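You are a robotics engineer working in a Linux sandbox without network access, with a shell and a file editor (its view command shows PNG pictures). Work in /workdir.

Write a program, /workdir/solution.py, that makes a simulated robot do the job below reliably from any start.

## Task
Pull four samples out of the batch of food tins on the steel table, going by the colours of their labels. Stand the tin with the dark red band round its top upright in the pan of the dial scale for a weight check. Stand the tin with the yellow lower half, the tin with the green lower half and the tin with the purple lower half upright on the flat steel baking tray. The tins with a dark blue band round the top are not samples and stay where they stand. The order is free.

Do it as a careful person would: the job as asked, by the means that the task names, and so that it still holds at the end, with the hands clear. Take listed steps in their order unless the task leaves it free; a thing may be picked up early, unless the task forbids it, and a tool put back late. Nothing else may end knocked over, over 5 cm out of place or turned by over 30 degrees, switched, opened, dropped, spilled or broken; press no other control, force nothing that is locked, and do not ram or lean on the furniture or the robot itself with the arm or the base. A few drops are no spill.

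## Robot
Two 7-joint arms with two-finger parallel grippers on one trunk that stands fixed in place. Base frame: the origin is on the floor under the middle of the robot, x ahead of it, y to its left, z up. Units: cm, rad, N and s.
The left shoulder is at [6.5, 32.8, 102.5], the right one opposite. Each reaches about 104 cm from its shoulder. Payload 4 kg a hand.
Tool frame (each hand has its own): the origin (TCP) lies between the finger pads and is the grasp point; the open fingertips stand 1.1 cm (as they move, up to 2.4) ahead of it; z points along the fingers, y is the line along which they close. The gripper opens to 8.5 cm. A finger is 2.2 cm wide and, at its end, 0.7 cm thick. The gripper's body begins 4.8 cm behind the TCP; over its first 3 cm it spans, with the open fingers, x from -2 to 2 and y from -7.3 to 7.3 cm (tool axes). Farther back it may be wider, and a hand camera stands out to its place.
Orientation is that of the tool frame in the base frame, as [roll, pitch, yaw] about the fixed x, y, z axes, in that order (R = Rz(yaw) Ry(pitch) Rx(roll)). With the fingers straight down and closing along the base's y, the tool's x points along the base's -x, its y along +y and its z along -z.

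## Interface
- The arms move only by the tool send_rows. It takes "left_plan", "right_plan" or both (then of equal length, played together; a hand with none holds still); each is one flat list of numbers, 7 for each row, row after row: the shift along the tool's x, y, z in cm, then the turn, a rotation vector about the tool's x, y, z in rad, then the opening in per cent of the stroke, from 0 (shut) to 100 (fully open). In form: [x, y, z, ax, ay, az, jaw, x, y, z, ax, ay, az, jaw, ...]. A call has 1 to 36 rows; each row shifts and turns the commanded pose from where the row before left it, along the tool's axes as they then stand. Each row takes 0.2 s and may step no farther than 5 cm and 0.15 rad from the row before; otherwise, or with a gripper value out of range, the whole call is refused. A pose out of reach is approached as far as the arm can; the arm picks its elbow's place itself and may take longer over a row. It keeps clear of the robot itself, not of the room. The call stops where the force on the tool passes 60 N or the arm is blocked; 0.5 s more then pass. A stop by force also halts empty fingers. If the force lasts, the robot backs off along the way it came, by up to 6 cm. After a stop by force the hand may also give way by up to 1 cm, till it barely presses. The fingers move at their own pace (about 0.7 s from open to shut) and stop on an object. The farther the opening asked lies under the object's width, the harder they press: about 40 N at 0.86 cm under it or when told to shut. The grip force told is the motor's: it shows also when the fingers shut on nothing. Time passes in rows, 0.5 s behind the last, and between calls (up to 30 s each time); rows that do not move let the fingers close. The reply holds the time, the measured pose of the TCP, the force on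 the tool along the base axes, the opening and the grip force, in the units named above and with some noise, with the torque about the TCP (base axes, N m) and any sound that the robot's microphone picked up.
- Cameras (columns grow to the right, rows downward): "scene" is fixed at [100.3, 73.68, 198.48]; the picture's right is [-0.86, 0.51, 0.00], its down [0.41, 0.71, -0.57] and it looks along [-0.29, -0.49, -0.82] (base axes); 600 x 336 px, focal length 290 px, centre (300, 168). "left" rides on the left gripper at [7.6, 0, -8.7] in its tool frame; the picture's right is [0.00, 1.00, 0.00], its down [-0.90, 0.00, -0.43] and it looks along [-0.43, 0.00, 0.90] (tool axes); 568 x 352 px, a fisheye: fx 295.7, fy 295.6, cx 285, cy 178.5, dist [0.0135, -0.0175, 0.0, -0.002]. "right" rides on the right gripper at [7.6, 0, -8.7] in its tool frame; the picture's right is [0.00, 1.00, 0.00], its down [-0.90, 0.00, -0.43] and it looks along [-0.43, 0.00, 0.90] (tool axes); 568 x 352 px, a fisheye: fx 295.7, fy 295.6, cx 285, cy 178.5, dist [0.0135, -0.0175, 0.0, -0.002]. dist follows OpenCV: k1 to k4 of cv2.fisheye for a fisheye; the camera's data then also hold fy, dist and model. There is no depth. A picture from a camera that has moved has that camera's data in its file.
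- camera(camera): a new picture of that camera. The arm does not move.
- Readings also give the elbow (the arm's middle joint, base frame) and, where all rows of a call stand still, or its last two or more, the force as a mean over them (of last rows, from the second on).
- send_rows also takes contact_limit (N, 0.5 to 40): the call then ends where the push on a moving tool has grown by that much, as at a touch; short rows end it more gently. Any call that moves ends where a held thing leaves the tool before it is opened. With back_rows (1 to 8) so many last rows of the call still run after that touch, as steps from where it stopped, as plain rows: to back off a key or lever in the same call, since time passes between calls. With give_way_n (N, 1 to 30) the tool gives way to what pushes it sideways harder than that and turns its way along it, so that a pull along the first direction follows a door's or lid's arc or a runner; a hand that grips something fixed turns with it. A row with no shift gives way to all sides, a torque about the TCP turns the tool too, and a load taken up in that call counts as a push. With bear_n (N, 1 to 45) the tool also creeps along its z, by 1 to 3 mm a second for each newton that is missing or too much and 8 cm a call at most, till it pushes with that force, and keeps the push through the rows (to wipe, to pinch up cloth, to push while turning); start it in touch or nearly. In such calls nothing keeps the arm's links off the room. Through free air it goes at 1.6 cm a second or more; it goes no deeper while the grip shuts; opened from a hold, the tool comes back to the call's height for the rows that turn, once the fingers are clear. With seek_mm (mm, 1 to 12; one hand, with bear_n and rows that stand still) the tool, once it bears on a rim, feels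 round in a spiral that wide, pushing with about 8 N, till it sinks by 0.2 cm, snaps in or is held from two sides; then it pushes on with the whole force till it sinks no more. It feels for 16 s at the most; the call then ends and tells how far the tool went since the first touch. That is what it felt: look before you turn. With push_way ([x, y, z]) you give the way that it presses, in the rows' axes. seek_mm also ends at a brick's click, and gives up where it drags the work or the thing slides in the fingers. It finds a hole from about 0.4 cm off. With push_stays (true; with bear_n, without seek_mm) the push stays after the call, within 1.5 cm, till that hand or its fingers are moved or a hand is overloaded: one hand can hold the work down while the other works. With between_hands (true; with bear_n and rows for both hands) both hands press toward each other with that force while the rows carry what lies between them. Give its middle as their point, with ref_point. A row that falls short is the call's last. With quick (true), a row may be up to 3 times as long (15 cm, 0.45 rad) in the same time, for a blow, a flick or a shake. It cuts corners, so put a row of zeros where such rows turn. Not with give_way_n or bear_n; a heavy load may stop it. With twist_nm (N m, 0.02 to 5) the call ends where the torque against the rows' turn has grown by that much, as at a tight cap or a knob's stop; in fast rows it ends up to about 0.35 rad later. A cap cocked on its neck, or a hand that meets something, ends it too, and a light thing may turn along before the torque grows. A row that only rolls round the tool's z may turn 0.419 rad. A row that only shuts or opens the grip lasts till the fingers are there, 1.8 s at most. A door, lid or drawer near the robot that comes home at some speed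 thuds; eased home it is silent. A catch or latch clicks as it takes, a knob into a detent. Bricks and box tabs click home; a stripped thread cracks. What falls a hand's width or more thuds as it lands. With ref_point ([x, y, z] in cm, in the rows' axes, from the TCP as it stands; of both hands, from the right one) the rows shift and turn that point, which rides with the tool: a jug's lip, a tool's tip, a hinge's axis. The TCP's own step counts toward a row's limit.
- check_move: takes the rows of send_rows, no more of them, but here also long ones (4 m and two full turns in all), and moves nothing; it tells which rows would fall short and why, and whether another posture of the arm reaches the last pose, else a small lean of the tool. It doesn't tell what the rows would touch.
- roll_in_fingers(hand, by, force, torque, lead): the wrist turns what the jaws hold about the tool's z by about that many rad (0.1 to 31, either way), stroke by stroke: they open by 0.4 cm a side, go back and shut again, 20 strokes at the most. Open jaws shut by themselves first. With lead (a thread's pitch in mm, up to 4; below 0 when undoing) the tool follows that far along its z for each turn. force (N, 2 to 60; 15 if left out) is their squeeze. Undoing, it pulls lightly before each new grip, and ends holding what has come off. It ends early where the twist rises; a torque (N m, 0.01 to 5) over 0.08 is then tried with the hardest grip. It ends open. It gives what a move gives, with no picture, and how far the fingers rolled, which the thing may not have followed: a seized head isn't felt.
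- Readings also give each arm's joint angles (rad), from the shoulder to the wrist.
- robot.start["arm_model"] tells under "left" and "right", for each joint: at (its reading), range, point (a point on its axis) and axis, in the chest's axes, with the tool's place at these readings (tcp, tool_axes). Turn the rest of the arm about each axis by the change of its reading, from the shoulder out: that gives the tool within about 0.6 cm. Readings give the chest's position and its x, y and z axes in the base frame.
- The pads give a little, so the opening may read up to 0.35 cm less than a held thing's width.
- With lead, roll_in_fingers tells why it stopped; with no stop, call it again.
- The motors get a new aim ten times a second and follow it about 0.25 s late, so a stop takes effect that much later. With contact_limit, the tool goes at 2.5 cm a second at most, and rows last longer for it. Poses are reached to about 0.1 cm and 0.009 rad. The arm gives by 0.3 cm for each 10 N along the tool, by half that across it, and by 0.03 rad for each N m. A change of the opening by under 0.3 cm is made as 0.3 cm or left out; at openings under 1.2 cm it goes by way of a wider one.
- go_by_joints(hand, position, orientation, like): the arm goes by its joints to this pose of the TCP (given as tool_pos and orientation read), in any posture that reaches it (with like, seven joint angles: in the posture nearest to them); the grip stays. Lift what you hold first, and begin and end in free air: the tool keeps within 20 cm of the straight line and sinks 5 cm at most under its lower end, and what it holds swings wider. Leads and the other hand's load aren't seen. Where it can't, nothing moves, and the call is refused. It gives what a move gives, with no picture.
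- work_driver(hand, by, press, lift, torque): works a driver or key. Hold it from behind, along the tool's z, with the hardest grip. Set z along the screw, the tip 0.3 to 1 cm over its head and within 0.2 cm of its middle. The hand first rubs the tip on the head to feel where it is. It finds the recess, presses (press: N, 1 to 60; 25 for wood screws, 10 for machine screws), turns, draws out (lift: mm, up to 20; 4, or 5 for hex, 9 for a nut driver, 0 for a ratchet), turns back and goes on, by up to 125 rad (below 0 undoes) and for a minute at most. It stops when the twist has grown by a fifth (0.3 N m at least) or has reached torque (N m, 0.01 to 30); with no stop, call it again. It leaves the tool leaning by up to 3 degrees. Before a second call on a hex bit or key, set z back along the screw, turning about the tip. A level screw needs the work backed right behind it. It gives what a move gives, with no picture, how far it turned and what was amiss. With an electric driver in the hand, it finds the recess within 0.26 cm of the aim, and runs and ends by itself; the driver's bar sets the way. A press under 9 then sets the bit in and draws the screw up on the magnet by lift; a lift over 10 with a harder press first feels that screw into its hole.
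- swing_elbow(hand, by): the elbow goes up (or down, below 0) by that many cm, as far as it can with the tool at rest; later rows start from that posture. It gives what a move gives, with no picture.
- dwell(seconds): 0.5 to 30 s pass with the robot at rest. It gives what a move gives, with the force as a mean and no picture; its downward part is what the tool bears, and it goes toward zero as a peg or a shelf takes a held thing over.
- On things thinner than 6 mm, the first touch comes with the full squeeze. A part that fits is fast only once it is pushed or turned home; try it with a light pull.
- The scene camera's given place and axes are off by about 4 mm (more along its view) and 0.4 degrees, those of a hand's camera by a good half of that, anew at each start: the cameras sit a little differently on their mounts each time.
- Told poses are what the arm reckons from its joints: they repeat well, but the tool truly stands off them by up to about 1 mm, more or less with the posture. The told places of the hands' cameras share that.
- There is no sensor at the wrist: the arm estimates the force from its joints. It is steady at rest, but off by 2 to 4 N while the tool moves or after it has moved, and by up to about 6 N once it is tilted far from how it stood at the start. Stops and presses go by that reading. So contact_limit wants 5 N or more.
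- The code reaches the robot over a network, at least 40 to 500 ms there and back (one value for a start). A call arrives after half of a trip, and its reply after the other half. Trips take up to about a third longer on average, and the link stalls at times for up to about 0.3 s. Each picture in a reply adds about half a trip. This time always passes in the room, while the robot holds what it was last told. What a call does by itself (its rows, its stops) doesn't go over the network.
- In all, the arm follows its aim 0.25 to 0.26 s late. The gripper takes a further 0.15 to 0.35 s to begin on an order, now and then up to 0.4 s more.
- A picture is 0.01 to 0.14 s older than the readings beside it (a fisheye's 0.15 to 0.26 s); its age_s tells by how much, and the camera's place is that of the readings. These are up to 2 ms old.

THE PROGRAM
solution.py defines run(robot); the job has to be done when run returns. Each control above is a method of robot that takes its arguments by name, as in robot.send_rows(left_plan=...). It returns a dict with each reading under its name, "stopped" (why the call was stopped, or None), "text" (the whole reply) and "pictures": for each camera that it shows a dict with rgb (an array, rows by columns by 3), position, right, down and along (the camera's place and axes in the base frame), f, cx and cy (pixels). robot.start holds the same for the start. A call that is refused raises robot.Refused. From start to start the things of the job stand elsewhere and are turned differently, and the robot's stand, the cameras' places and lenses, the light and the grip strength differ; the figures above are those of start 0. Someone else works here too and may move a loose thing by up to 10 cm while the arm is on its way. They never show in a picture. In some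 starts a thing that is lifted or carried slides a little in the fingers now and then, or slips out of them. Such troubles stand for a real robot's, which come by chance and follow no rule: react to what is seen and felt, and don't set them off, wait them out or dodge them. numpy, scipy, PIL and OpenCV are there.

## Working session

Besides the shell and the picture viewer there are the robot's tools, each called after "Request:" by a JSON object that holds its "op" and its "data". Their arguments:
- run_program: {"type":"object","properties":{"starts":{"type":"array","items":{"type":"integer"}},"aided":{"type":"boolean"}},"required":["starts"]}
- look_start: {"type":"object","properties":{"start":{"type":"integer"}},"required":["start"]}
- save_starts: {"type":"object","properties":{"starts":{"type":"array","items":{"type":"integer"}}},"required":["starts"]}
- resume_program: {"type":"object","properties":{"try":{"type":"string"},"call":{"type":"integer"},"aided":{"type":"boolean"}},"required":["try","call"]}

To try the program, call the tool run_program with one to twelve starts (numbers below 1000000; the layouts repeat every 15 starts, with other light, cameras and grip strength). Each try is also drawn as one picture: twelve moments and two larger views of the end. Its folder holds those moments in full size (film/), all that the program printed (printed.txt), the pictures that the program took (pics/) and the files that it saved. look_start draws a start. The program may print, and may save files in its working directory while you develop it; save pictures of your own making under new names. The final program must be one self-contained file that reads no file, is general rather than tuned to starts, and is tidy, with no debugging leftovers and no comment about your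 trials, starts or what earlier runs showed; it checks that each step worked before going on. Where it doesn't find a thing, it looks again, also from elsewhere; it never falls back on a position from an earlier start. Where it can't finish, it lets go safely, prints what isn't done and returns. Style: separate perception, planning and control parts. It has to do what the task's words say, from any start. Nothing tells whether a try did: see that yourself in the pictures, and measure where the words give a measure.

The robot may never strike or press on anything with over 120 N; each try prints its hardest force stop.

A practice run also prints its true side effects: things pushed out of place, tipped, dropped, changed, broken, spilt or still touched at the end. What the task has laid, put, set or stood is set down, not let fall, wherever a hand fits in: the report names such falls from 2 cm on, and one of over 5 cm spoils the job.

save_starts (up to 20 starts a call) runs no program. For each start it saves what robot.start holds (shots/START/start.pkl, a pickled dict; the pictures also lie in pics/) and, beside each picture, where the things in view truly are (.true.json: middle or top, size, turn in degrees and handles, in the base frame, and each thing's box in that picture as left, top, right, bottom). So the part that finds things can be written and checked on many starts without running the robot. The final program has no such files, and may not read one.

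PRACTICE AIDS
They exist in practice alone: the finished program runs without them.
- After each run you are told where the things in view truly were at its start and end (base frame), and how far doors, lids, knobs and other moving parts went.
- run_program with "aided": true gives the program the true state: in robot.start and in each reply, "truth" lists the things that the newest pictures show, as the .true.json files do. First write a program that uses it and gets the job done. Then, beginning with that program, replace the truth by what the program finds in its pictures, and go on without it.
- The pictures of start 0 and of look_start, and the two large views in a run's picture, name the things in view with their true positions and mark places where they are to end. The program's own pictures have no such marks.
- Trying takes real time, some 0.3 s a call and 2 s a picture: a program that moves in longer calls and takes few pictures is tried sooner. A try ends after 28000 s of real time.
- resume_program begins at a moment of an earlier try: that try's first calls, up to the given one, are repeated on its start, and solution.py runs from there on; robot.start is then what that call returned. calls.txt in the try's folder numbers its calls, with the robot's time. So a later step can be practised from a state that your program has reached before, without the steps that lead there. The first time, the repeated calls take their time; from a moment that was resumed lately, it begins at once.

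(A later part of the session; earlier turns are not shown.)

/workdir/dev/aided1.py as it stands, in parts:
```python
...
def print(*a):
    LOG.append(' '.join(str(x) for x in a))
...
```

```bash
cd /workdir && for i in 1 2 6 9 10 11; do echo "== $i"; grep -n "NO PLAN\|LOST\|MOVED\|BLOCK\|LYING\|check\|^peach\|^black\|^{" runs/006_start$i/log.txt | cut -c1-170 | awk '!s[substr($0,index($0,":"),60)]++'; done; grep -h "held" runs/006_start*/log.txt | grep -v "'tilt': [01]," | cut -c1-150
```

```text
== 1
8:peach halves tin 0 [65.6  3.5] [ 80.2 -14.8 112.8] 12 0.04129958
36:LOST stopped in row 6 (right hand): the held thing left the tool; the commanded pose is now the measured one
39:{'name': 'peach halves tin', 'centre': [66.0, 3.5, 95.5], 'size': [7.4, 7.4, 11.0], 'yaw': -127.0, 'tilt': 0, 'foot_top_z': [90.0, 101.0]}
40:peach halves tin 1 [66.   3.5] [ 80.2 -14.8 112.8] 12 0.04548199000000003
45:BLOCKED
47:peach halves tin 2 [66.   3.5] [ 80.2 -14.8 112.8] 12 0.04107874
54:peach halves tin 3 [66.   3.5] [ 80.2 -14.8 112.8] 12 0.04717170000000004
90:LOST stopped in row 6 (left hand): the held thing left the tool; the commanded pose is now the measured one
93:{'name': 'sweetcorn tin', 'centre': [66.4, 17.2, 95.5], 'size': [7.4, 7.4, 11.0], 'yaw': -145.0, 'tilt': 0, 'foot_top_z': [90.0, 101.0]}
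111:MOVED [40.7  3.5 95.5]
126:black cherries tin 0 [52.5 -3.5] [66.8862915  33.53553391 90.4       ] 207 0.2635766799999999
== 2
8:peach halves tin 0 [63.1 -6.3] [ 80.2 -21.9 112.8] 18 0.06106440000000002
52:black cherries tin 0 [ 52.3 -13.6] [66.8862915  26.43553391 90.4       ] 177 0.22398497000000006
53:   check left left hand would fall short: row 2, 3, 4 (row 2: joint 1 at its end (1 is at the shoulder); short by 5.8 cm and 0.157 rad; another posture of the arm reac
54:   check left left hand would fall short: row 2, 3, 4, 5 (row 2: joint 1 at its end (1 is at the shoulder); short by 10.9 cm and 0.297 rad; another posture of the arm 
61:NO PLAN
== 6
8:peach halves tin 0 [65.5 10. ] [ 80.2  -7.8 112.8] 0 0.038459789999999994
9:NO PLAN
38:black cherries tin 0 [53.7  2.8] [87.82394254 35.44847979 90.4       ] 36 0.14426421
== 9
8:peach halves tin 0 [72.1  1.5] [ 83.7 -18.4 112.8] 0 0.025185479999999982
9:NO PLAN
27:MOVED [57.6  3.8 95.5]
42:black cherries tin 0 [63.4 -8.2] [70.4862915  29.93553391 90.4       ] 90 0.23895592999999993
== 10
8:peach halves tin 0 [58.7  7.4] [ 80.2 -14.8 112.8] 6 0.04989156
12:MOVED [57.7 12.9 95.5]
13:peach halves tin 1 [57.7 12.9] [ 80.2 -14.8 112.8] 0 0.06467999999999996
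14:NO PLAN
44:black cherries tin 0 [54.3 -4.5] [66.8862915  33.53553391 90.4       ] 99 0.2403171300000001
71:LOST stopped in row 8 (left hand): the held thing left the tool; the commanded pose is now the measured one
74:{'name': 'black cherries tin', 'centre': [54.1, -3.9, 95.5], 'size': [7.4, 7.4, 11.0], 'yaw': 100.0, 'tilt': 0, 'foot_top_z': [90.0, 101.0]}
75:black cherries tin 1 [54.1 -3.9] [66.8862915  33.53553391 90.4       ] 99 0.25350048000000003
104:LOST stopped in row 4 (left hand): the held thing left the tool; the commanded pose is now the measured one
107:{'name': 'black cherries tin', 'centre': [55.1, -1.5, 95.5], 'size': [7.4, 7.4, 11.0], 'yaw': 96.0, 'tilt': 0, 'foot_top_z': [90.0, 101.0]}
108:black cherries tin 2 [55.1 -1.5] [66.8862915  33.53553391 90.4       ] 99 0.23740015999999997
== 11
8:peach halves tin 0 [66.3  4.5] [ 80.2 -14.8 112.8] 0 0.032625190000000026
9:NO PLAN
38:black cherries tin 0 [55.5 -0.5] [67.94971821 31.86755313 90.4       ] 99 0.24288293000000005
   48.1 right [65.62, 3.55, 108.76] F [1.7, 0.5, -0.4] T [-0.13, 0.66, -0.14] w 0.0 22.0 q [1.045, 0.473, 0.63, 1.553, -0.342, 0.335, 0.066] e [16.38,
stopped in row 6 (right hand): the held thing left the tool; the commanded pose is now the measured one
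LOST stopped in row 6 (right hand): the held thing left the tool; the commanded pose is now the measured one
   102.3 left [73.54, 19.39, 103.38] F [2.4, -0.7, -0.2] T [-0.03, 0.25, -0.03] w 0.0 20.5 q [-2.478, -0.595, -2.3, 1.564, -1.126, 0.571, 0.935] e [23
stopped in row 6 (left hand): the held thing left the tool; the commanded pose is now the measured one
LOST stopped in row 6 (left hand): the held thing left the tool; the commanded pose is now the measured one
   119.6 left [54.35, -4.55, 111.23] F [0.1, -1.1, -0.8] T [0.14, 0.0, 0.05] w 0.0 26.9 q [3.044, -0.634, 1.801, 1.367, 0.881, 1.148, -0.555] e [30.4,
stopped in row 8 (left hand): the held thing left the tool; the commanded pose is now the measured one
LOST stopped in row 8 (left hand): the held thing left the tool; the commanded pose is now the measured one
   138.5 left [56.4, 3.03, 112.73] F [0.4, -0.9, 0.6] T [0.11, 0.1, -0.03] w 0.0 31.6 q [2.838, -0.695, 1.559, 1.419, 1.023, 1.279, -0.675] e [31.59, 
stopped in row 4 (left hand): the held thing left the tool; the commanded pose is now the measured one
LOST stopped in row 4 (left hand): the held thing left the tool; the commanded pose is now the measured one
  held {'name': 'garden peas tin', 'centre': [76.1, 30.8, 96.9], 'size': [7.4, 7.4, 11.0], 'yaw': -29.0, 'tilt': 4, 'foot_top_z': [91.1, 102.7]}
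```

```bash
cd /workdir && f(){ sed -n "$2" runs/006_start$1/log.txt | grep -v "^left\|^right\|^chest\|^t:\|^stopped\|^$" | sed 's/ T \[[^]]*\]//' | cut -c1-230; }; f 1 9,14p; sed -n 15,35p runs/006_start1/log.txt | grep -i "sound\|thud\|hear"; f 1 41,53p; echo; f 6 8,36p | cut -c1-150; echo; f 2 48,53p; grep -i "thud\|sound" runs/006_start*/log.txt | head
```

```text
   33.4 left [35.99, 34.49, 127.99] F [2.3, -1.9, -1.4] w 8.52 0.1 q [-2.087, 0.426, -2.592, 1.463, 0.443, 1.576, -0.384] e [-3.9, 47.0, 140.88]  [] 
  plan right 13.67271777022004 (np.float64(50.0), np.float64(1.0250937671525855), np.float64(26.658433440350116), 120.5)
   40.1 right [65.77, 3.28, 105.69] F [1.4, 1.1, 1.9] w 8.52 0.0 q [1.014, 0.503, 0.585, 1.595, -0.328, 0.267, 0.038] e [17.4, -15.9, 139.19]  [] 
   44.2 right [65.69, 3.59, 98.57] F [1.5, 1.6, 4.6] w 8.52 0.0 q [0.902, 0.576, 0.412, 1.698, -0.356, 0.058, 0.082] e [20.79, -15.21, 137.59]  [] 
   46.0 right [65.68, 3.55, 98.6] F [2.8, 2.9, 3.7] w 7.36 27.2 q [0.908, 0.578, 0.421, 1.7, -0.358, 0.052, 0.079] e [20.69, -15.09, 137.58]  [] 
   48.1 right [65.62, 3.55, 108.76] F [1.7, 0.5, -0.4] w 0.0 22.0 q [1.045, 0.473, 0.63, 1.553, -0.342, 0.335, 0.066] e [16.38, -16.5, 139.79] stopped in row 6 (right hand): the held thing left the tool; the commanded pose is now 
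  plan right 13.763952966602057 (np.float64(55.0), np.float64(0.7479580269020691), np.float64(25.838009779172634), 120.5)
   56.6 right [66.02, 3.45, 105.69] F [1.2, 0.8, 3.0] w 8.52 0.1 q [0.988, 0.49, 0.522, 1.682, -0.318, 0.084, 0.042] e [17.59, -16.6, 139.39]  [] 
   60.8 right [66.11, 3.53, 99.29] F [1.1, 1.4, 0.8] w 8.52 0.0 q [0.901, 0.574, 0.394, 1.754, -0.316, -0.084, 0.04] e [20.8, -15.31, 137.7] stopped in row 15 (right hand): the force on the tool changed by as much as was asked; th
BLOCKED
   62.7 right [65.84, 3.48, 105.85] F [1.3, 0.7, -0.8] w 8.52 0.1 q [1.011, 0.49, 0.545, 1.689, -0.321, 0.077, 0.037] e [17.19, -16.29, 139.51]  [] 
peach halves tin 2 [66.   3.5] [ 80.2 -14.8 112.8] 12 0.04107874
  plan right 13.70308372335331 (np.float64(55.0), np.float64(0.7919373643290997), np.float64(25.838009779172634), 120.5)
   66.4 right [66.03, 3.46, 105.76] F [2.7, 1.6, 1.8] w 8.52 0.1 q [0.988, 0.489, 0.518, 1.686, -0.311, 0.075, 0.04] e [17.59, -16.6, 139.49]  [] 
   70.7 right [66.05, 3.5, 99.24] F [1.2, 0.9, 0.0] w 8.52 0.1 q [0.892, 0.571, 0.386, 1.754, -0.307, -0.077, 0.033] e [20.9, -15.49, 137.82] stopped in row 15 (right hand): the force on the tool changed by as much as was asked; t
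BLOCKED
   72.4 right [65.83, 3.43, 105.86] F [2.4, -0.2, 0.5] w 8.52 0.0 q [1.011, 0.489, 0.545, 1.693, -0.318, 0.072, 0.031] e [17.21, -16.31, 139.51]  [] 

peach halves tin 0 [65.5 10. ] [ 80.2  -7.8 112.8] 0 0.038459789999999994
NO PLAN
sweetcorn tin 0 [58.3 18.5] [78.90710678 44.07106781 90.4       ] 144 0.18670613000000003
  plan left 9.501113804419477 (np.float64(29.999999999999996), np.float64(4.151161321484687), np.float64(24.434277990730674), 95.0)
   34.4 left [58.29, 18.37, 105.68] F [0.0, -1.3, 1.3] w 8.51 0.1 q [-1.988, -0.627, -1.606, 1.677, -1.014, 1.091, 0.843] e [15.12, 9.51, 136.22]  [] 
   38.5 left [58.3, 18.43, 98.27] F [0.5, -0.6, 1.7] w 8.51 0.0 q [-2.037, -0.689, -1.721, 1.829, -1.169, 0.941, 0.997] e [17.11, 8.11, 134.59]  [] 
   40.5 left [58.3, 18.44, 98.35] F [0.7, 2.2, 3.1] w 7.33 39.1 q [-2.037, -0.688, -1.721, 1.831, -1.171, 0.941, 0.995] e [17.1, 8.2, 134.6]  [] 
   42.2 left [58.33, 18.52, 103.17] F [0.1, 0.4, -5.1] w 7.33 39.0 q [-1.998, -0.644, -1.639, 1.737, -1.061, 1.031, 0.887] e [15.6, 9.0, 135.69]  [] 
   46.1 left [79.05, 43.88, 103.23] F [0.3, -0.6, -4.7] w 7.33 38.8 q [-2.873, -0.958, -1.836, 0.983, -1.192, 1.262, 0.559] e [39.21, 22.4, 126.09]  [
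  held {'name': 'sweetcorn tin', 'centre': [79.0, 43.8, 100.3], 'size': [7.4, 7.4, 11.0], 'yaw': -3.0, 'tilt': 0, 'foot_top_z': [94.8, 105.9]}
   47.9 left [78.89, 44.04, 101.74] F [0.9, 0.5, -5.4] w 7.33 39.1 q [-2.861, -0.97, -1.84, 1.025, -1.204, 1.232, 0.579] e [39.3, 22.01, 125.69]  [] 
   51.8 left [78.91, 44.1, 98.77] F [-0.3, -1.3, -2.4] w 7.33 39.2 q [-2.845, -0.998, -1.855, 1.093, -1.239, 1.175, 0.63] e [39.7, 21.29, 124.8] stopp
   53.1 left [78.91, 44.1, 98.79] F [0.2, -1.2, -0.4] w 8.51 0.1 q [-2.845, -0.997, -1.855, 1.093, -1.239, 1.175, 0.63] e [39.7, 21.29, 124.8]  [] 
   55.2 left [78.92, 44.11, 106.23] F [0.9, -0.6, -1.1] w 8.51 0.0 q [-2.901, -0.934, -1.822, 0.913, -1.183, 1.323, 0.52] e [38.9, 23.6, 126.99]  [] 
  placed {'name': 'sweetcorn tin', 'centre': [78.9, 44.0, 95.9], 'size': [7.4, 7.4, 11.0], 'yaw': -2.0, 'tilt': 0, 'foot_top_z': [90.4, 101.4]}
garden peas tin 0 [41.6 12.5] [76.43223305 30.98959236 90.4       ] 150 0.20449024999999998
  plan left 9.535521451250066 (np.float64(25.0), np.float64(2.3831540620160836), np.float64(2.8615743335616557), 95.0)
   60.9 left [41.53, 12.48, 105.83] F [0.8, -0.7, 0.3] w 8.51 0.0 q [-1.379, -0.464, -1.262, 1.922, -0.827, 1.145, 1.049] e [1.29, 14.21, 139.81]  [] 
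   65.2 left [41.56, 12.52, 98.19] F [0.3, -1.5, 0.0] w 8.51 0.0 q [-1.532, -0.478, -1.487, 2.098, -0.976, 0.944, 1.218] e [4.09, 13.21, 139.6]  [] 
   67.1 left [41.59, 12.51, 98.26] F [-0.1, -0.2, 1.9] w 7.33 39.7 q [-1.538, -0.476, -1.489, 2.094, -0.97, 0.951, 1.213] e [4.2, 13.2, 139.59]  [] 
   69.0 left [41.57, 12.52, 103.26] F [-0.1, -0.4, -4.2] w 7.33 39.4 q [-1.426, -0.464, -1.333, 1.981, -0.862, 1.08, 1.093] e [2.22, 14.0, 139.79]  []
   73.5 left [76.48, 30.94, 103.23] F [-1.5, -2.0, -5.5] w 7.33 39.1 q [-2.677, -0.93, -1.824, 1.012, -1.138, 1.342, 0.557] e [35.9, 16.49, 127.11]  [
  held {'name': 'garden peas tin', 'centre': [76.1, 30.8, 96.9], 'size': [7.4, 7.4, 11.0], 'yaw': -29.0, 'tilt': 4, 'foot_top_z': [91.1, 102.7]}
   75.4 left [76.39, 30.88, 102.11] F [0.7, -2.4, 0.5] w 7.33 39.4 q [-2.663, -0.939, -1.826, 1.051, -1.148, 1.312, 0.579] e [35.9, 15.99, 126.81]  []
   76.8 left [76.34, 30.88, 102.1] F [0.5, -2.7, -0.6] w 7.33 39.5 q [-2.662, -0.939, -1.824, 1.054, -1.148, 1.312, 0.581] e [35.8, 16.0, 126.8] stopp
   78.2 left [76.38, 31.05, 102.01] F [1.8, -1.0, 0.3] w 8.51 0.1 q [-2.674, -0.944, -1.827, 1.035, -1.143, 1.328, 0.571] e [36.1, 16.3, 126.69]  [] 
   80.1 left [76.49, 30.97, 106.24] F [0.2, 0.8, -0.6] w 8.51 0.1 q [-2.704, -0.913, -1.808, 0.915, -1.114, 1.414, 0.501] e [35.89, 17.49, 127.7]  [] 

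   118.8 left [76.66, 19.31, 98.67] F [0.3, 0.0, 0.4] w 8.52 0.0 q [2.911, -0.791, 2.353, 1.223, 0.764, 0.848, -0.435] e [35.2, 38.23, 132.39]  [] 
   120.9 left [76.66, 19.2, 106.22] F [0.9, -1.3, 0.6] w 8.52 0.0 q [2.916, -0.754, 2.276, 1.056, 0.724, 1.045, -0.354] e [34.1, 37.8, 133.52]  [] 
  placed {'name': 'garden peas tin', 'centre': [76.7, 19.4, 95.9], 'size': [7.4, 7.4, 11.0], 'yaw': -31.0, 'tilt': 0, 'foot_top_z': [90.4, 101.4]}
black cherries tin 0 [ 52.3 -13.6] [66.8862915  26.43553391 90.4       ] 177 0.22398497000000006
   check left left hand would fall short: row 2, 3, 4 (row 2: joint 1 at its end (1 is at the shoulder); short by 5.8 cm and 0.157 rad; another posture of the arm reaches the last pose)
runs/006_start10/log.txt:heard: thud
```

View /workdir/runs/006_start6/film.png

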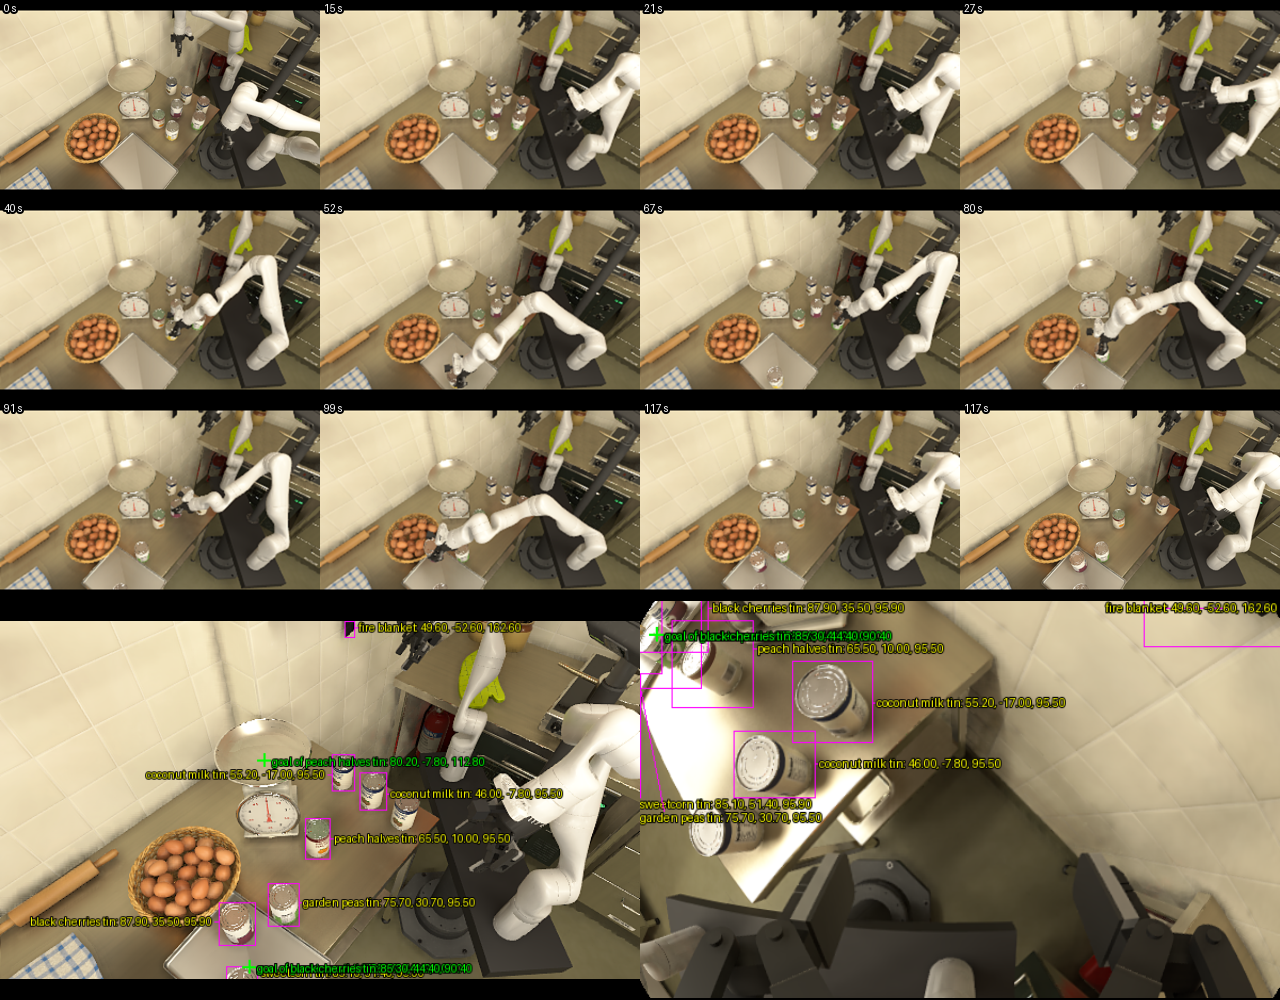

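```bash
cd /workdir && cat > dev/lib.py <<'EOF'
import pickle, glob, json, numpy as np, cv2, sys
np.set_printoptions(precision=2, suppress=True, linewidth=200)
def project(c, P):
    d = np.asarray(P, float) - c['position']
    x, y, z = d @ c['right'], d @ c['down'], d @ c['along']
    if c.get('model') == 'fisheye':
        r = np.hypot(x, y) + 1e-9; t = np.arctan2(r, z); k = c['dist']
        s = t*(1 + k[0]*t**2 + k[1]*t**4 + k[2]*t**6 + k[3]*t**8)/r
        return np.stack([c['cx'] + c['f']*x*s, c['cy'] + c['fy']*y*s], -1)
    return np.stack([c['cx'] + c['f']*x/z, c['cy'] + c['f']*y/z], -1)
def sample(c, P):
    uv = project(c, P).astype(np.float32) - .5
    return cv2.remap(c['rgb'], uv[..., 0], uv[..., 1], cv2.INTER_LINEAR)
def logs(pat='runs/00[56]_start*'):
    for d in sorted(glob.glob(pat)):
        try: yield d, pickle.load(open(d + '/log.pkl', 'rb'))
        except FileNotFoundError: pass
def tins(truth): return {k: np.array(v['centre']) for k, v in truth.items() if k.endswith(' tin') or k.startswith('coconut')}
def sheet(ims, n, name='dev/a.png'):
    ims = list(ims)
    while len(ims) % n: ims.append(np.zeros_like(ims[0]))
    cv2.imwrite(name, np.vstack([np.hstack(ims[i:i+n]) for i in range(0, len(ims), n)])[..., ::-1])
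EOF
python3 - <<'EOF'
import sys; sys.path.insert(0,'dev')
from lib import *
ims=[]
for d,L in logs():
    for e in L:
        if e['tag']=='hover':
            (h,c),=e['pictures'].items(); p=np.array(e['reading'][h+'_tool_pos'])
            t=min(tins(e['truth']).values(),key=lambda t:np.linalg.norm(t[:2]-p[:2]))
            g=np.linspace(-5,5,120); X,Y=np.meshgrid(g,g)
            ims.append(sample(c,np.stack([t[0]-Y,t[1]-X,np.full_like(X,101)],-1)))
sheet(ims[:30],10)
ims=[]
for d,L in list(logs())[:6]:
    e=[e for e in L if e['tag']=='survey'][1]; (h,c),=e['pictures'].items()
    for k,t in sorted(tins(e['truth']).items())[:7]:
        a=np.arctan2(*(c['position']-t)[1::-1])+np.linspace(-1.6,1.6,170); z=np.linspace(102,89,156); A,Z=np.meshgrid(a,z)
        ims.append(sample(c,np.stack([t[0]+3.7*np.cos(A),t[1]+3.7*np.sin(A),Z],-1)))
sheet([i for k,i in enumerate(ims)],7,'dev/b.png')
EOF
```

```text
(no output)
```

View /workdir/dev/a.png

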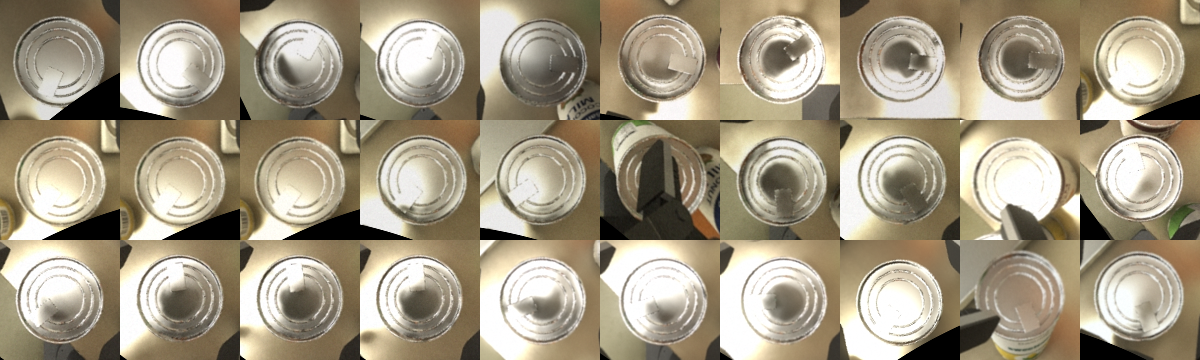

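View /workdir/dev/b.png

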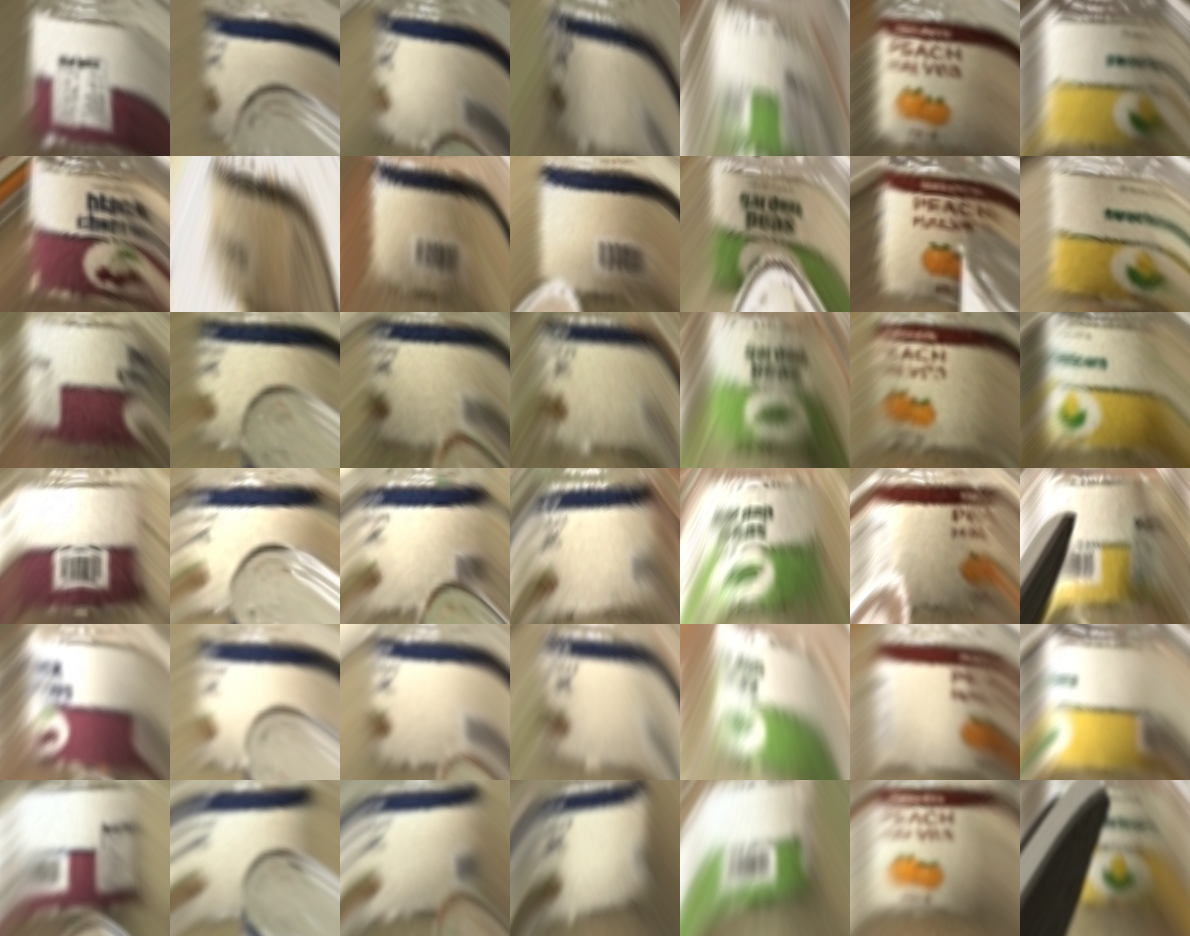

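```bash
cd /workdir && cat > dev/p1.py <<'EOF'
import sys; sys.path.insert(0,'dev')
from lib import *
from scipy import ndimage, signal
def finger_mask(c):
    m=np.ones(c['rgb'].shape[:2],np.uint8)
    if c.get('model')=='fisheye':
        for s in (1,-1):
            poly=np.array([(88,212),(130,212),(175,270),(235,270),(285,345),(285,360),(98,360),(82,260)])*[s,1]+[285,0]
            cv2.fillPoly(m,[poly.astype(np.int32)],0)
    m[:2]=0;m[-2:]=0;m[:,:2]=0;m[:,-2:]=0
    return m
def field(c,centre,half,z,cell,eps=6.):
    g=np.arange(-half,half+1e-6,cell); X,Y=np.meshgrid(centre[0]+g,centre[1]+g)
    P=np.stack([X,Y,np.full_like(X,z)],-1)
    uv=(project(c,P)-.5).astype(np.float32)
    ok=cv2.remap(finger_mask(c),uv[...,0],uv[...,1],cv2.INTER_NEAREST)*((P-c['position'])@c['along']>1)
    img=cv2.GaussianBlur(c['rgb'].astype(np.float32),(0,0),.7)
    gx=cv2.Sobel(img,cv2.CV_32F,1,0)/8; gy=cv2.Sobel(img,cv2.CV_32F,0,1)/8
    T=np.dstack([(gx*gx).mean(2),(gx*gy).mean(2),(gy*gy).mean(2)])
    T/= (T[...,0]+T[...,2]+eps**2)[...,None]
    T=cv2.remap(T,uv[...,0],uv[...,1],cv2.INTER_LINEAR)
    uy,ux=np.gradient(uv[...,0]); vy,vx=np.gradient(uv[...,1])
    a=ux+1j*uy; b=vx+1j*vy
    q=T[...,0]*a*a+2*T[...,1]*a*b+T[...,2]*b*b
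    n=T[...,0]*abs(a)**2+2*T[...,1]*(a*b.conj()).real+T[...,2]*abs(b)**2
    return q/(n+1e-12)*(T[...,0]+T[...,2])*ok, ok, X, Y
def ringk(cell,rings):
    n=int(max(r for r,_,_ in rings)/cell)+4; g=np.arange(-n,n+1)*cell; Z=g[None]+1j*g[:,None]
    w=sum(a*np.exp(-.5*((abs(Z)-r)/s)**2) for r,s,a in rings); w/=w.sum()
    return w*np.exp(-2j*np.angle(Z)),w
if __name__=='__main__':
    K,W=ringk(.25,[(3.6,.15,1),(2.9,.15,.5),(2.1,.15,.4)])
    from collections import defaultdict
    tp=defaultdict(list); fp=defaultdict(list); er=defaultdict(list)
    for d,L in logs():
        for e in L:
            for h,c in e['pictures'].items():
                if e['tag'] not in ('start','ready','survey','tray','hover','placed'): continue
                key=(e['tag'],h=='scene')
                t=np.array(list(tins(e['truth']).values()))
                if len(t)<7: continue
                q,ok,X,Y=field(c,(60,15),55,101,.25)
                S=signal.fftconvolve(q,K,'same').real; V=signal.fftconvolve(ok,W,'same')
                S=S/np.maximum(V,.75)
                pk=(S==ndimage.maximum_filter(S,21))&(S>.12)
                best=0
                for y,x in zip(*np.nonzero(pk)):
                    dd=np.linalg.norm(t[:,:2]-[X[y,x],Y[y,x]],axis=1)
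                    if dd.min()>2.5: best=max(best,S[y,x])
                fp[key].append(best)
                for p in t:
                    dd=np.hypot(X-p[0],Y-p[1]); i=np.unravel_index(np.argmax(S*(dd<2)),S.shape)
                    if p[2]<97 and V[np.unravel_index(dd.argmin(),S.shape)]>.9: tp[key].append(S[i]); er[key].append(dd[i])
    for k in tp: print(k,len(tp[k]),'true',np.percentile(tp[k],[0,2,10,50]),'false',np.percentile(fp[k],[50,90,100]),'err',np.percentile(er[k],[50,90,100]))
EOF
time python3 dev/p1.py
```

```text
('start', True) 91 true [0.14 0.15 0.21 0.29] false [0.45 0.49 0.51] err [1.21 1.91 1.99]
('start', False) 30 true [0.36 0.37 0.39 0.48] false [0.27 0.32 0.44] err [0.71 1.47 1.67]
('ready', True) 98 true [0.14 0.17 0.21 0.3 ] false [0.45 0.49 0.51] err [1.24 1.91 1.99]
('survey', False) 274 true [0.19 0.28 0.33 0.4 ] false [0.31 0.43 0.45] err [0.5  1.09 1.91]
('tray', False) 27 true [0.23 0.25 0.28 0.34] false [0.4  0.43 0.49] err [0.8  1.35 1.85]
('hover', False) 140 true [0.33 0.34 0.36 0.46] false [0.24 0.32 0.49] err [0.25 0.71 1.88]
('placed', False) 55 true [0.34 0.4  0.43 0.48] false [0.26 0.33 0.34] err [0.22 0.45 0.68]
real	0m11.347s
user	0m11.493s
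sys	0m0.224s
```

```bash
cd /workdir && cat > dev/p2.py <<'EOF'
import sys; sys.path.insert(0,'dev')
from lib import *
from p1 import finger_mask
def items():
    for d,L in logs():
        for e in L:
            if e['tag'] in ('survey','tray'):
                for h,c in e['pictures'].items(): yield c,tins(e['truth'])
    for i in range(60):
        s=pickle.load(open(f'shots/{i}/start.pkl','rb'))
        t=json.load(open(f'shots/{i}/pics/000_scene.true.json'))['things']
        yield s['pictures']['scene'],{x['name']+str(k):np.array(x['centre']) for k,x in enumerate(t) if x['name'].endswith(' tin')}
def side(c,t,zs,others):
    v=c['position']-t; a=np.arctan2(v[1],v[0])+np.linspace(-.8,.8,13); A,Z=np.meshgrid(a,zs)
    P=np.stack([t[0]+3.7*np.cos(A),t[1]+3.7*np.sin(A),t[2]-5.5+Z],-1)
    uv=(project(c,P)-.5).astype(np.float32); ok=cv2.remap(finger_mask(c),uv[...,0],uv[...,1],cv2.INTER_NEAREST)>0
    D=c['position']-P; ok&=(D[...,0]*np.cos(A)+D[...,1]*np.sin(A))/np.linalg.norm(D,axis=-1)>.25
    for o in others:
        s=np.clip(((o[:2]-P[...,:2])*D[...,:2]).sum(-1)/(D[...,:2]**2).sum(-1),0,(o[2]+5.5-P[...,2])/D[...,2])
        ok&=np.linalg.norm(P[...,:2]+s[...,None]*D[...,:2]-o[:2],axis=-1)>4
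    return sample(c,P)[ok].astype(float)
col={'peach':(255,0,0),'cocon':(0,0,255),'sweet':(220,200,0),'garde':(0,170,0),'black':(200,0,200)}
pl=[np.full((600,600,3),255,np.uint8) for _ in range(2)]
from collections import defaultdict
st=defaultdict(list)
for c,T in items():
    for k,t in T.items():
        o=[v for kk,v in T.items() if kk!=k]
        mid=side(c,t,np.linspace(5.5,8.3,5),o)
        if len(mid)<15: continue
        w=mid[mid.sum(1)>=np.percentile(mid.sum(1),60)].mean(0)
        for reg,zs in (('band',np.linspace(9.4,10.2,3)),('low',np.linspace(1,4,5))):
            px=side(c,t,zs,o)
            if len(px)<15: continue
            r=np.log((px+8)/(w+8)); sat=r.max(1)-r.min(1); r=r[sat>=np.percentile(sat,60)].mean(0)
            st[k[:5],reg,'model' in c].append([r[0]-r[1],r[2]-r[1],r.max(),np.log(w[0]/w[1]),np.log(w[2]/w[1]),w[1]])
            cv2.circle(pl[reg=='low'],(int(250+200*(r[0]-r[1])),int(250-200*(r[2]-r[1]))),2,col[k[:5]],-1 if 'model' in c else 1)
for p in pl: cv2.line(p,(250,0),(250,599),(0,0,0)); cv2.line(p,(0,250),(599,250),(0,0,0))
sheet(pl,2)
for k in sorted(st):
    if k[2]: print(k,len(st[k]),*[np.percentile(np.array(st[k])[:,j],[2,50,98]) for j in range(6)])
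EOF
time python3 dev/p2.py
```

```text
('black', 'band', True) 48 [-0.01  0.02  0.07] [-0.14 -0.05  0.03] [-0.46 -0.11  0.12] [-0.03  0.02  0.1 ] [-0.22 -0.09 -0.  ] [144.36 225.25 254.31]
('black', 'low', True) 45 [0.21 0.45 0.55] [-0.03  0.09  0.16] [-0.95 -0.77 -0.54] [-0.03  0.02  0.1 ] [-0.22 -0.08 -0.  ] [143.95 227.61 253.61]
('cocon', 'band', True) 119 [-0.19 -0.1  -0.01] [0.06 0.34 0.5 ] [-1.13 -0.95 -0.16] [-0.01  0.05  0.12] [-0.29 -0.16 -0.1 ] [127.59 218.   254.17]
('cocon', 'low', True) 107 [0.01 0.04 0.16] [-0.25 -0.05  0.01] [-0.72 -0.37 -0.14] [-0.01  0.04  0.12] [-0.29 -0.16 -0.09] [127.26 223.19 254.12]
('garde', 'band', True) 26 [-0.03  0.02  0.05] [-0.07 -0.01  0.07] [-0.34 -0.07  0.14] [-0.02  0.05  0.11] [-0.27 -0.19 -0.07] [133.77 185.02 238.62]
('garde', 'low', True) 24 [-0.28 -0.25 -0.12] [-0.64 -0.48 -0.25] [-0.6  -0.45 -0.31] [-0.01  0.06  0.11] [-0.27 -0.2  -0.07] [133.41 181.91 236.66]
('peach', 'band', True) 55 [0.14 0.48 0.72] [-0.19 -0.1  -0.02] [-1.07 -0.89 -0.52] [0.   0.06 0.13] [-0.28 -0.18 -0.03] [128.17 209.09 254.57]
('peach', 'low', True) 51 [0.01 0.14 0.3 ] [-0.58 -0.18 -0.01] [-0.64 -0.3  -0.06] [0.   0.06 0.12] [-0.28 -0.17 -0.03] [127.58 209.35 254.58]
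('sweet', 'band', True) 36 [-0.03  0.03  0.08] [-0.1  -0.04  0.08] [-0.46 -0.14  0.15] [-0.01  0.05  0.09] [-0.25 -0.18 -0.09] [143.18 178.48 244.96]
('sweet', 'low', True) 34 [0.   0.12 0.18] [-0.8  -0.69 -0.38] [-0.57 -0.28 -0.13] [-0.01  0.05  0.09] [-0.25 -0.17 -0.07] [142.7  181.42 245.13]
real	0m1.424s
user	0m1.429s
sys	0m0.139s
```

View /workdir/dev/a.png

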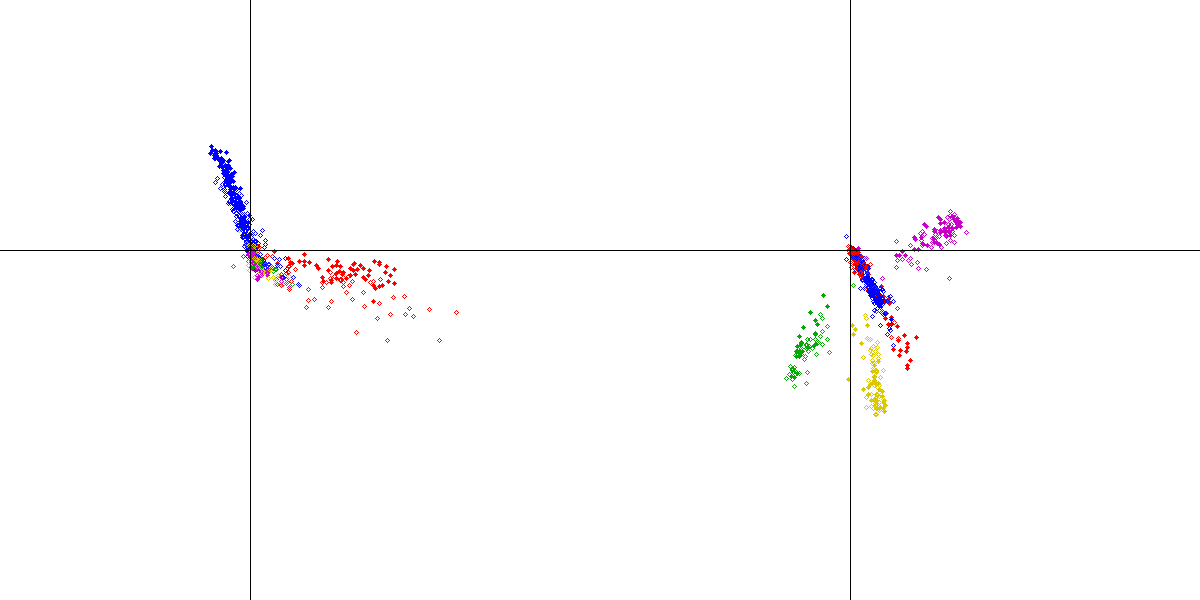

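```bash
cd /workdir && cat > dev/p3.py <<'EOF'
import sys; sys.path.insert(0,'dev')
from lib import *
from p1 import *
from scipy.spatial.transform import Rotation
from scipy import optimize
NOM=dict(position=np.array([7.6,0,-8.7]),right=np.array([0,1.,0]),down=np.array([-.9025,0,-.4307]),along=np.array([-.4307,0,.9025]))
def pad_edges(half=4.26,tip=1.1):
    P=[];N=[]
    for s in (-1,1):
        for x in np.linspace(-.9,.9,14): P.append((x,s*half,tip)); N.append((0,-s*.7,.7))
        for y in np.linspace(.1,.6,8): P.append((1.1,s*(half+y),tip)); N.append((.5,0,.87))
        for z in np.linspace(.3,3.4,16): P.append((-1.1,s*half,tip-z)); N.append((0,-s,0))
    return np.array(P),np.array(N)
def calib(c,imgs):
    g=np.mean([np.log(i.mean(2)+20.) for i in imgs],0); g=ndimage.gaussian_filter(g,.8)
    cam=dict(c,**NOM); P,N=pad_edges()
    def score(off):
        Q=P-off[...,None,:]; a=project(cam,Q+.05*N)-.5; b=project(cam,Q-.05*N)-.5
        f=lambda u: ndimage.map_coordinates(g,[u[...,1],u[...,0]],order=1,mode='nearest')
        return np.tanh((f(a)-f(b))/.4).mean(-1)
    best=np.zeros(3)
    for step,n in ((.08,8),(.02,4)):
        r=np.arange(-n,n+1)*step; G=best+np.stack(np.meshgrid(r,r,r),-1).reshape(-1,3); s=score(G); best=G[s.argmax()]
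    return best,s.max()
def fine(c,xy,z,rad=3.7):
    a=np.linspace(0,2*np.pi,120,endpoint=False); r=np.arange(1.5,4.6,.04)
    U=np.stack([np.cos(a),np.sin(a)],-1)
    P=np.concatenate([xy+r[:,None,None]*U,np.full((len(r),120,1),z)],-1)
    return r,sample(c,P).astype(float).mean(2)
if __name__=='__main__':
    offs=[];E=[];prof=[]
    K,W=ringk(.05,[(3.6,.1,1),(2.9,.1,.5),(2.1,.1,.4)])
    for d,L in logs():
        for h in ('left','right'):
            pics=[e['pictures'][h] for e in L if h in e['pictures'] and e['tag'] in('start','survey','tray')]
            off,s=calib(pics[0],[p['rgb'] for p in pics]); o1,s1=calib(pics[0],[pics[0]['rgb']]); offs.append(off)
            es=[]
            for e in L:
                if e['tag']=='hover' and h in e['pictures']:
                    c=e['pictures'][h]; p=np.array(e['reading'][h+'_tool_pos']); R=Rotation.from_euler('xyz',e['reading'][h+'_orientation']).as_matrix()
                    t=min(tins(e['truth']).values(),key=lambda t:np.linalg.norm(t[:2]-p[:2]))
                    if np.linalg.norm(t[:2]-p[:2])>1: continue
                    row=[]
                    for cc in (c,dict(c,position=c['position']+R@off)):
                        q,ok,X,Y=field(cc,t,5.5,100.9,.05); S=signal.fftconvolve(q,K,'same').real*(np.hypot(X-t[0],Y-t[1])<1)
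                        i=np.unravel_index(S.argmax(),S.shape); er=np.array([X[i]-t[0],Y[i]-t[1],0])
                        row+=[er@np.cross(R[:,1],[0,0,-1]),er@R[:,1]]
                    E.append(row); r,im=fine(cc,np.array([X[i],Y[i]]),101); prof.append(im/im.mean())
            print(d[-8:],h,off,round(s,2),o1,round(s1,2))
    print(np.mean(offs,0),np.std(offs,0)); E=np.array(E); print(E.mean(0),E.std(0),abs(E).max(0))
    prof=np.array(prof); g=abs(np.diff(prof,axis=1)).mean((0,2))
    print(np.c_[r[1:]-.02,g*100,prof.mean((0,2))[1:]][::2].T)
EOF
time python3 dev/p3.py
```

```text
5_start0 left [ 0.14 -0.16  0.22] 0.61 [ 0.26 -0.16  0.3 ] 0.61
5_start0 right [-0.18  0.08  0.24] 0.56 [-0.06  0.08  0.34] 0.64
5_start8 left [ 0.02 -0.08 -0.14] 0.6 [ 0.02 -0.08 -0.14] 0.7
5_start8 right [-0.12 -0.1   0.  ] 0.6 [-0.02 -0.1   0.1 ] 0.74
6_start1 left [-0.34 -0.06  0.2 ] 0.62 [-0.32 -0.06  0.22] 0.62
6_start1 right [-0.2  -0.04  0.28] 0.57 [-0.08 -0.02  0.4 ] 0.7
_start10 left [ 0.06  0.1  -0.16] 0.59 [ 0.16  0.12 -0.1 ] 0.63
_start10 right [-0.2   0.34  0.04] 0.61 [-0.08  0.34  0.14] 0.66
_start11 left [-0.16 -0.18 -0.08] 0.59 [-0.16 -0.18 -0.1 ] 0.6
_start11 right [ 0.    0.06 -0.32] 0.58 [ 0.12  0.06 -0.2 ] 0.71
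_start12 left [-0.2   0.14 -0.04] 0.58 [-0.16  0.14 -0.04] 0.52
_start12 right [ 0.38  0.18 -0.12] 0.61 [ 0.48  0.18 -0.02] 0.73
_start13 left [0.   0.04 0.02] 0.59 [0.1  0.06 0.1 ] 0.62
_start13 right [-0.1   0.06  0.12] 0.61 [0.   0.06 0.18] 0.67
6_start2 left [ 0.62 -0.04 -0.5 ] 0.61 [ 0.64 -0.04 -0.48] 0.53
6_start2 right [-0.14 -0.16  0.06] 0.56 [-0.04 -0.16  0.16] 0.67
6_start3 left [-0.26 -0.04  0.3 ] 0.59 [-0.18 -0.04  0.4 ] 0.54
6_start3 right [ 0.14  0.02 -0.64] 0.52 [ 0.2   0.02 -0.54] 0.61
6_start4 left [-0.36  0.12  0.14] 0.61 [-0.38  0.12  0.12] 0.61
6_start4 right [-0.16  0.04 -0.04] 0.6 [-0.06  0.04  0.06] 0.72
6_start5 left [-0.28 -0.22  0.22] 0.63 [-0.28 -0.22  0.24] 0.66
6_start5 right [-0.42  0.08  0.38] 0.59 [-0.4   0.08  0.38] 0.64
6_start6 left [-0.06 -0.14  0.1 ] 0.63 [-0.06 -0.14  0.12] 0.64
6_start6 right [-0.08 -0.1   0.18] 0.59 [ 0.04 -0.1   0.28] 0.69
6_start7 left [-0.04  0.1  -0.12] 0.61 [-0.04  0.1  -0.12] 0.61
6_start7 right [ 0.02 -0.08  0.2 ] 0.58 [ 0.14 -0.08  0.3 ] 0.69
6_start9 left [-0.28  0.42 -0.04] 0.59 [-0.28  0.42 -0.04] 0.55
6_start9 right [0.04 0.16 0.54] 0.53 [-0.06  0.12  0.62] 0.68
[-0.08  0.02  0.04] [0.22 0.15 0.25]
[0.04 0.05 0.01 0.06] [0.16 0.19 0.09 0.07] [0.42 0.45 0.25 0.2 ]
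[[ 1.52  1.6   1.68  1.76  1.84  1.92  2.    2.08  2.16  2.24  2.32  2.4   2.48  2.56  2.64  2.72  2.8   2.88  2.96  3.04  3.12  3.2   3.28  3.36  3.44  3.52  3.6   3.68  3.76  3.84  3.92  4.
   4.08  4.16  4.24  4.32  4.4   4.48  4.56]
 [ 1.72  2.12  2.29  2.75  3.82  5.59  7.75  6.2   5.99  3.27  1.43  1.12  1.89  3.97  6.04  7.86  6.41  6.07  4.4   2.79  2.35  2.75  4.54  8.92 12.53 11.18 13.62 11.22  5.69  2.57  1.09  0.71
   0.68  0.74  0.7   0.71  0.76  0.77  0.76]
 [ 1.03  1.06  1.09  1.13  1.17  1.15  1.05  1.01  1.08  1.13  1.14  1.13  1.14  1.17  1.14  1.04  0.98  1.02  1.07  1.08  1.08  1.09  1.1   1.    0.84  0.83  0.91  0.93  0.89  0.87  0.86  0.85
   0.85  0.85  0.84  0.84  0.84  0.83  0.83]]
real	0m6.676s
user	0m6.386s
sys	0m0.472s
```

```bash
cd /workdir && cat > dev/p4.py <<'EOF'
import sys; sys.path.insert(0,'dev')
from lib import *
from p1 import *
K,W=ringk(.25,[(3.52,.16,1),(2.78,.16,.6),(2.03,.16,.5)])
K0,W0=ringk(.25,[(3.52,.16,1)]);K1,W1=ringk(.25,[(2.78,.16,.6),(2.03,.16,.5)])
if __name__=='__main__':
    T=[];F=[]
    for d,L in logs():
        for e in L:
            for h,c in e['pictures'].items():
                if e['tag'] not in ('survey','tray','hover','placed') or h=='scene': continue
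                t=np.array(list(tins(e['truth']).values()))
                if len(t)<7: continue
                q,ok,X,Y=field(c,(60,15),55,101,.25)
                V=signal.fftconvolve(ok,W,'same'); S=signal.fftconvolve(q,K,'same').real/np.maximum(V,.75)
                A=signal.fftconvolve(q,K0,'same').real/np.maximum(V,.75);B=signal.fftconvolve(q,K1,'same').real/np.maximum(V,.75)
                pk=(S==ndimage.maximum_filter(S,21))&(S>.2)
                for y,x in zip(*np.nonzero(pk)):
                    dd=np.linalg.norm(t[:,:2]-[X[y,x],Y[y,x]],axis=1)
                    g=np.linspace(-6,6,80); a,b=np.meshgrid(g,g); im=sample(c,np.stack([X[y,x]-b,Y[y,x]-a,0*a+101],-1))
                    px=im[np.hypot(a,b)<3.2].astype(float)+8; ch=np.median(np.log(px.max(1)/px.min(1)))
                    v=np.array([X[y,x],Y[y,x],101])-c['position']; dist=np.linalg.norm(v)
                    (T if dd.min()<1.5 else F).append((S[y,x],A[y,x],B[y,x],ch,dist,-v[2]/dist,im))
    print(len(T),len(F))
    t=np.array([x[:6] for x in T]); print(np.percentile(t,[0,1,5,50,95,100],axis=0))
    F=[f for f in F if f[3]<.45 and f[5]>.45]; F.sort(key=lambda f:-f[0]); print(len(F))
    T.sort(key=lambda f:f[0])
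    ims=[]
    for f in F[:45]+T[:30]:
        im=f[6].copy(); cv2.putText(im,'%d %d %d'%(f[0]*100,f[1]*100,f[2]*100),(1,10),0,.38,(255,0,255)); cv2.putText(im,'%d %d'%(f[4],f[5]*100),(1,76),0,.38,(255,0,255)); ims.append(im)
    sheet(ims,15)
EOF
time python3 dev/p4.py
```

```text
583 1183
[[ 0.2   0.21 -0.03  0.   15.99  0.37]
 [ 0.22  0.27  0.01  0.   16.1   0.46]
 [ 0.28  0.36  0.06  0.03 16.23  0.58]
 [ 0.39  0.49  0.24  0.23 34.99  0.83]
 [ 0.52  0.67  0.43  0.41 52.69  1.  ]
 [ 0.59  0.83  0.59  0.79 62.94  1.  ]]
536
real	0m9.897s
user	0m10.020s
sys	0m0.312s
```

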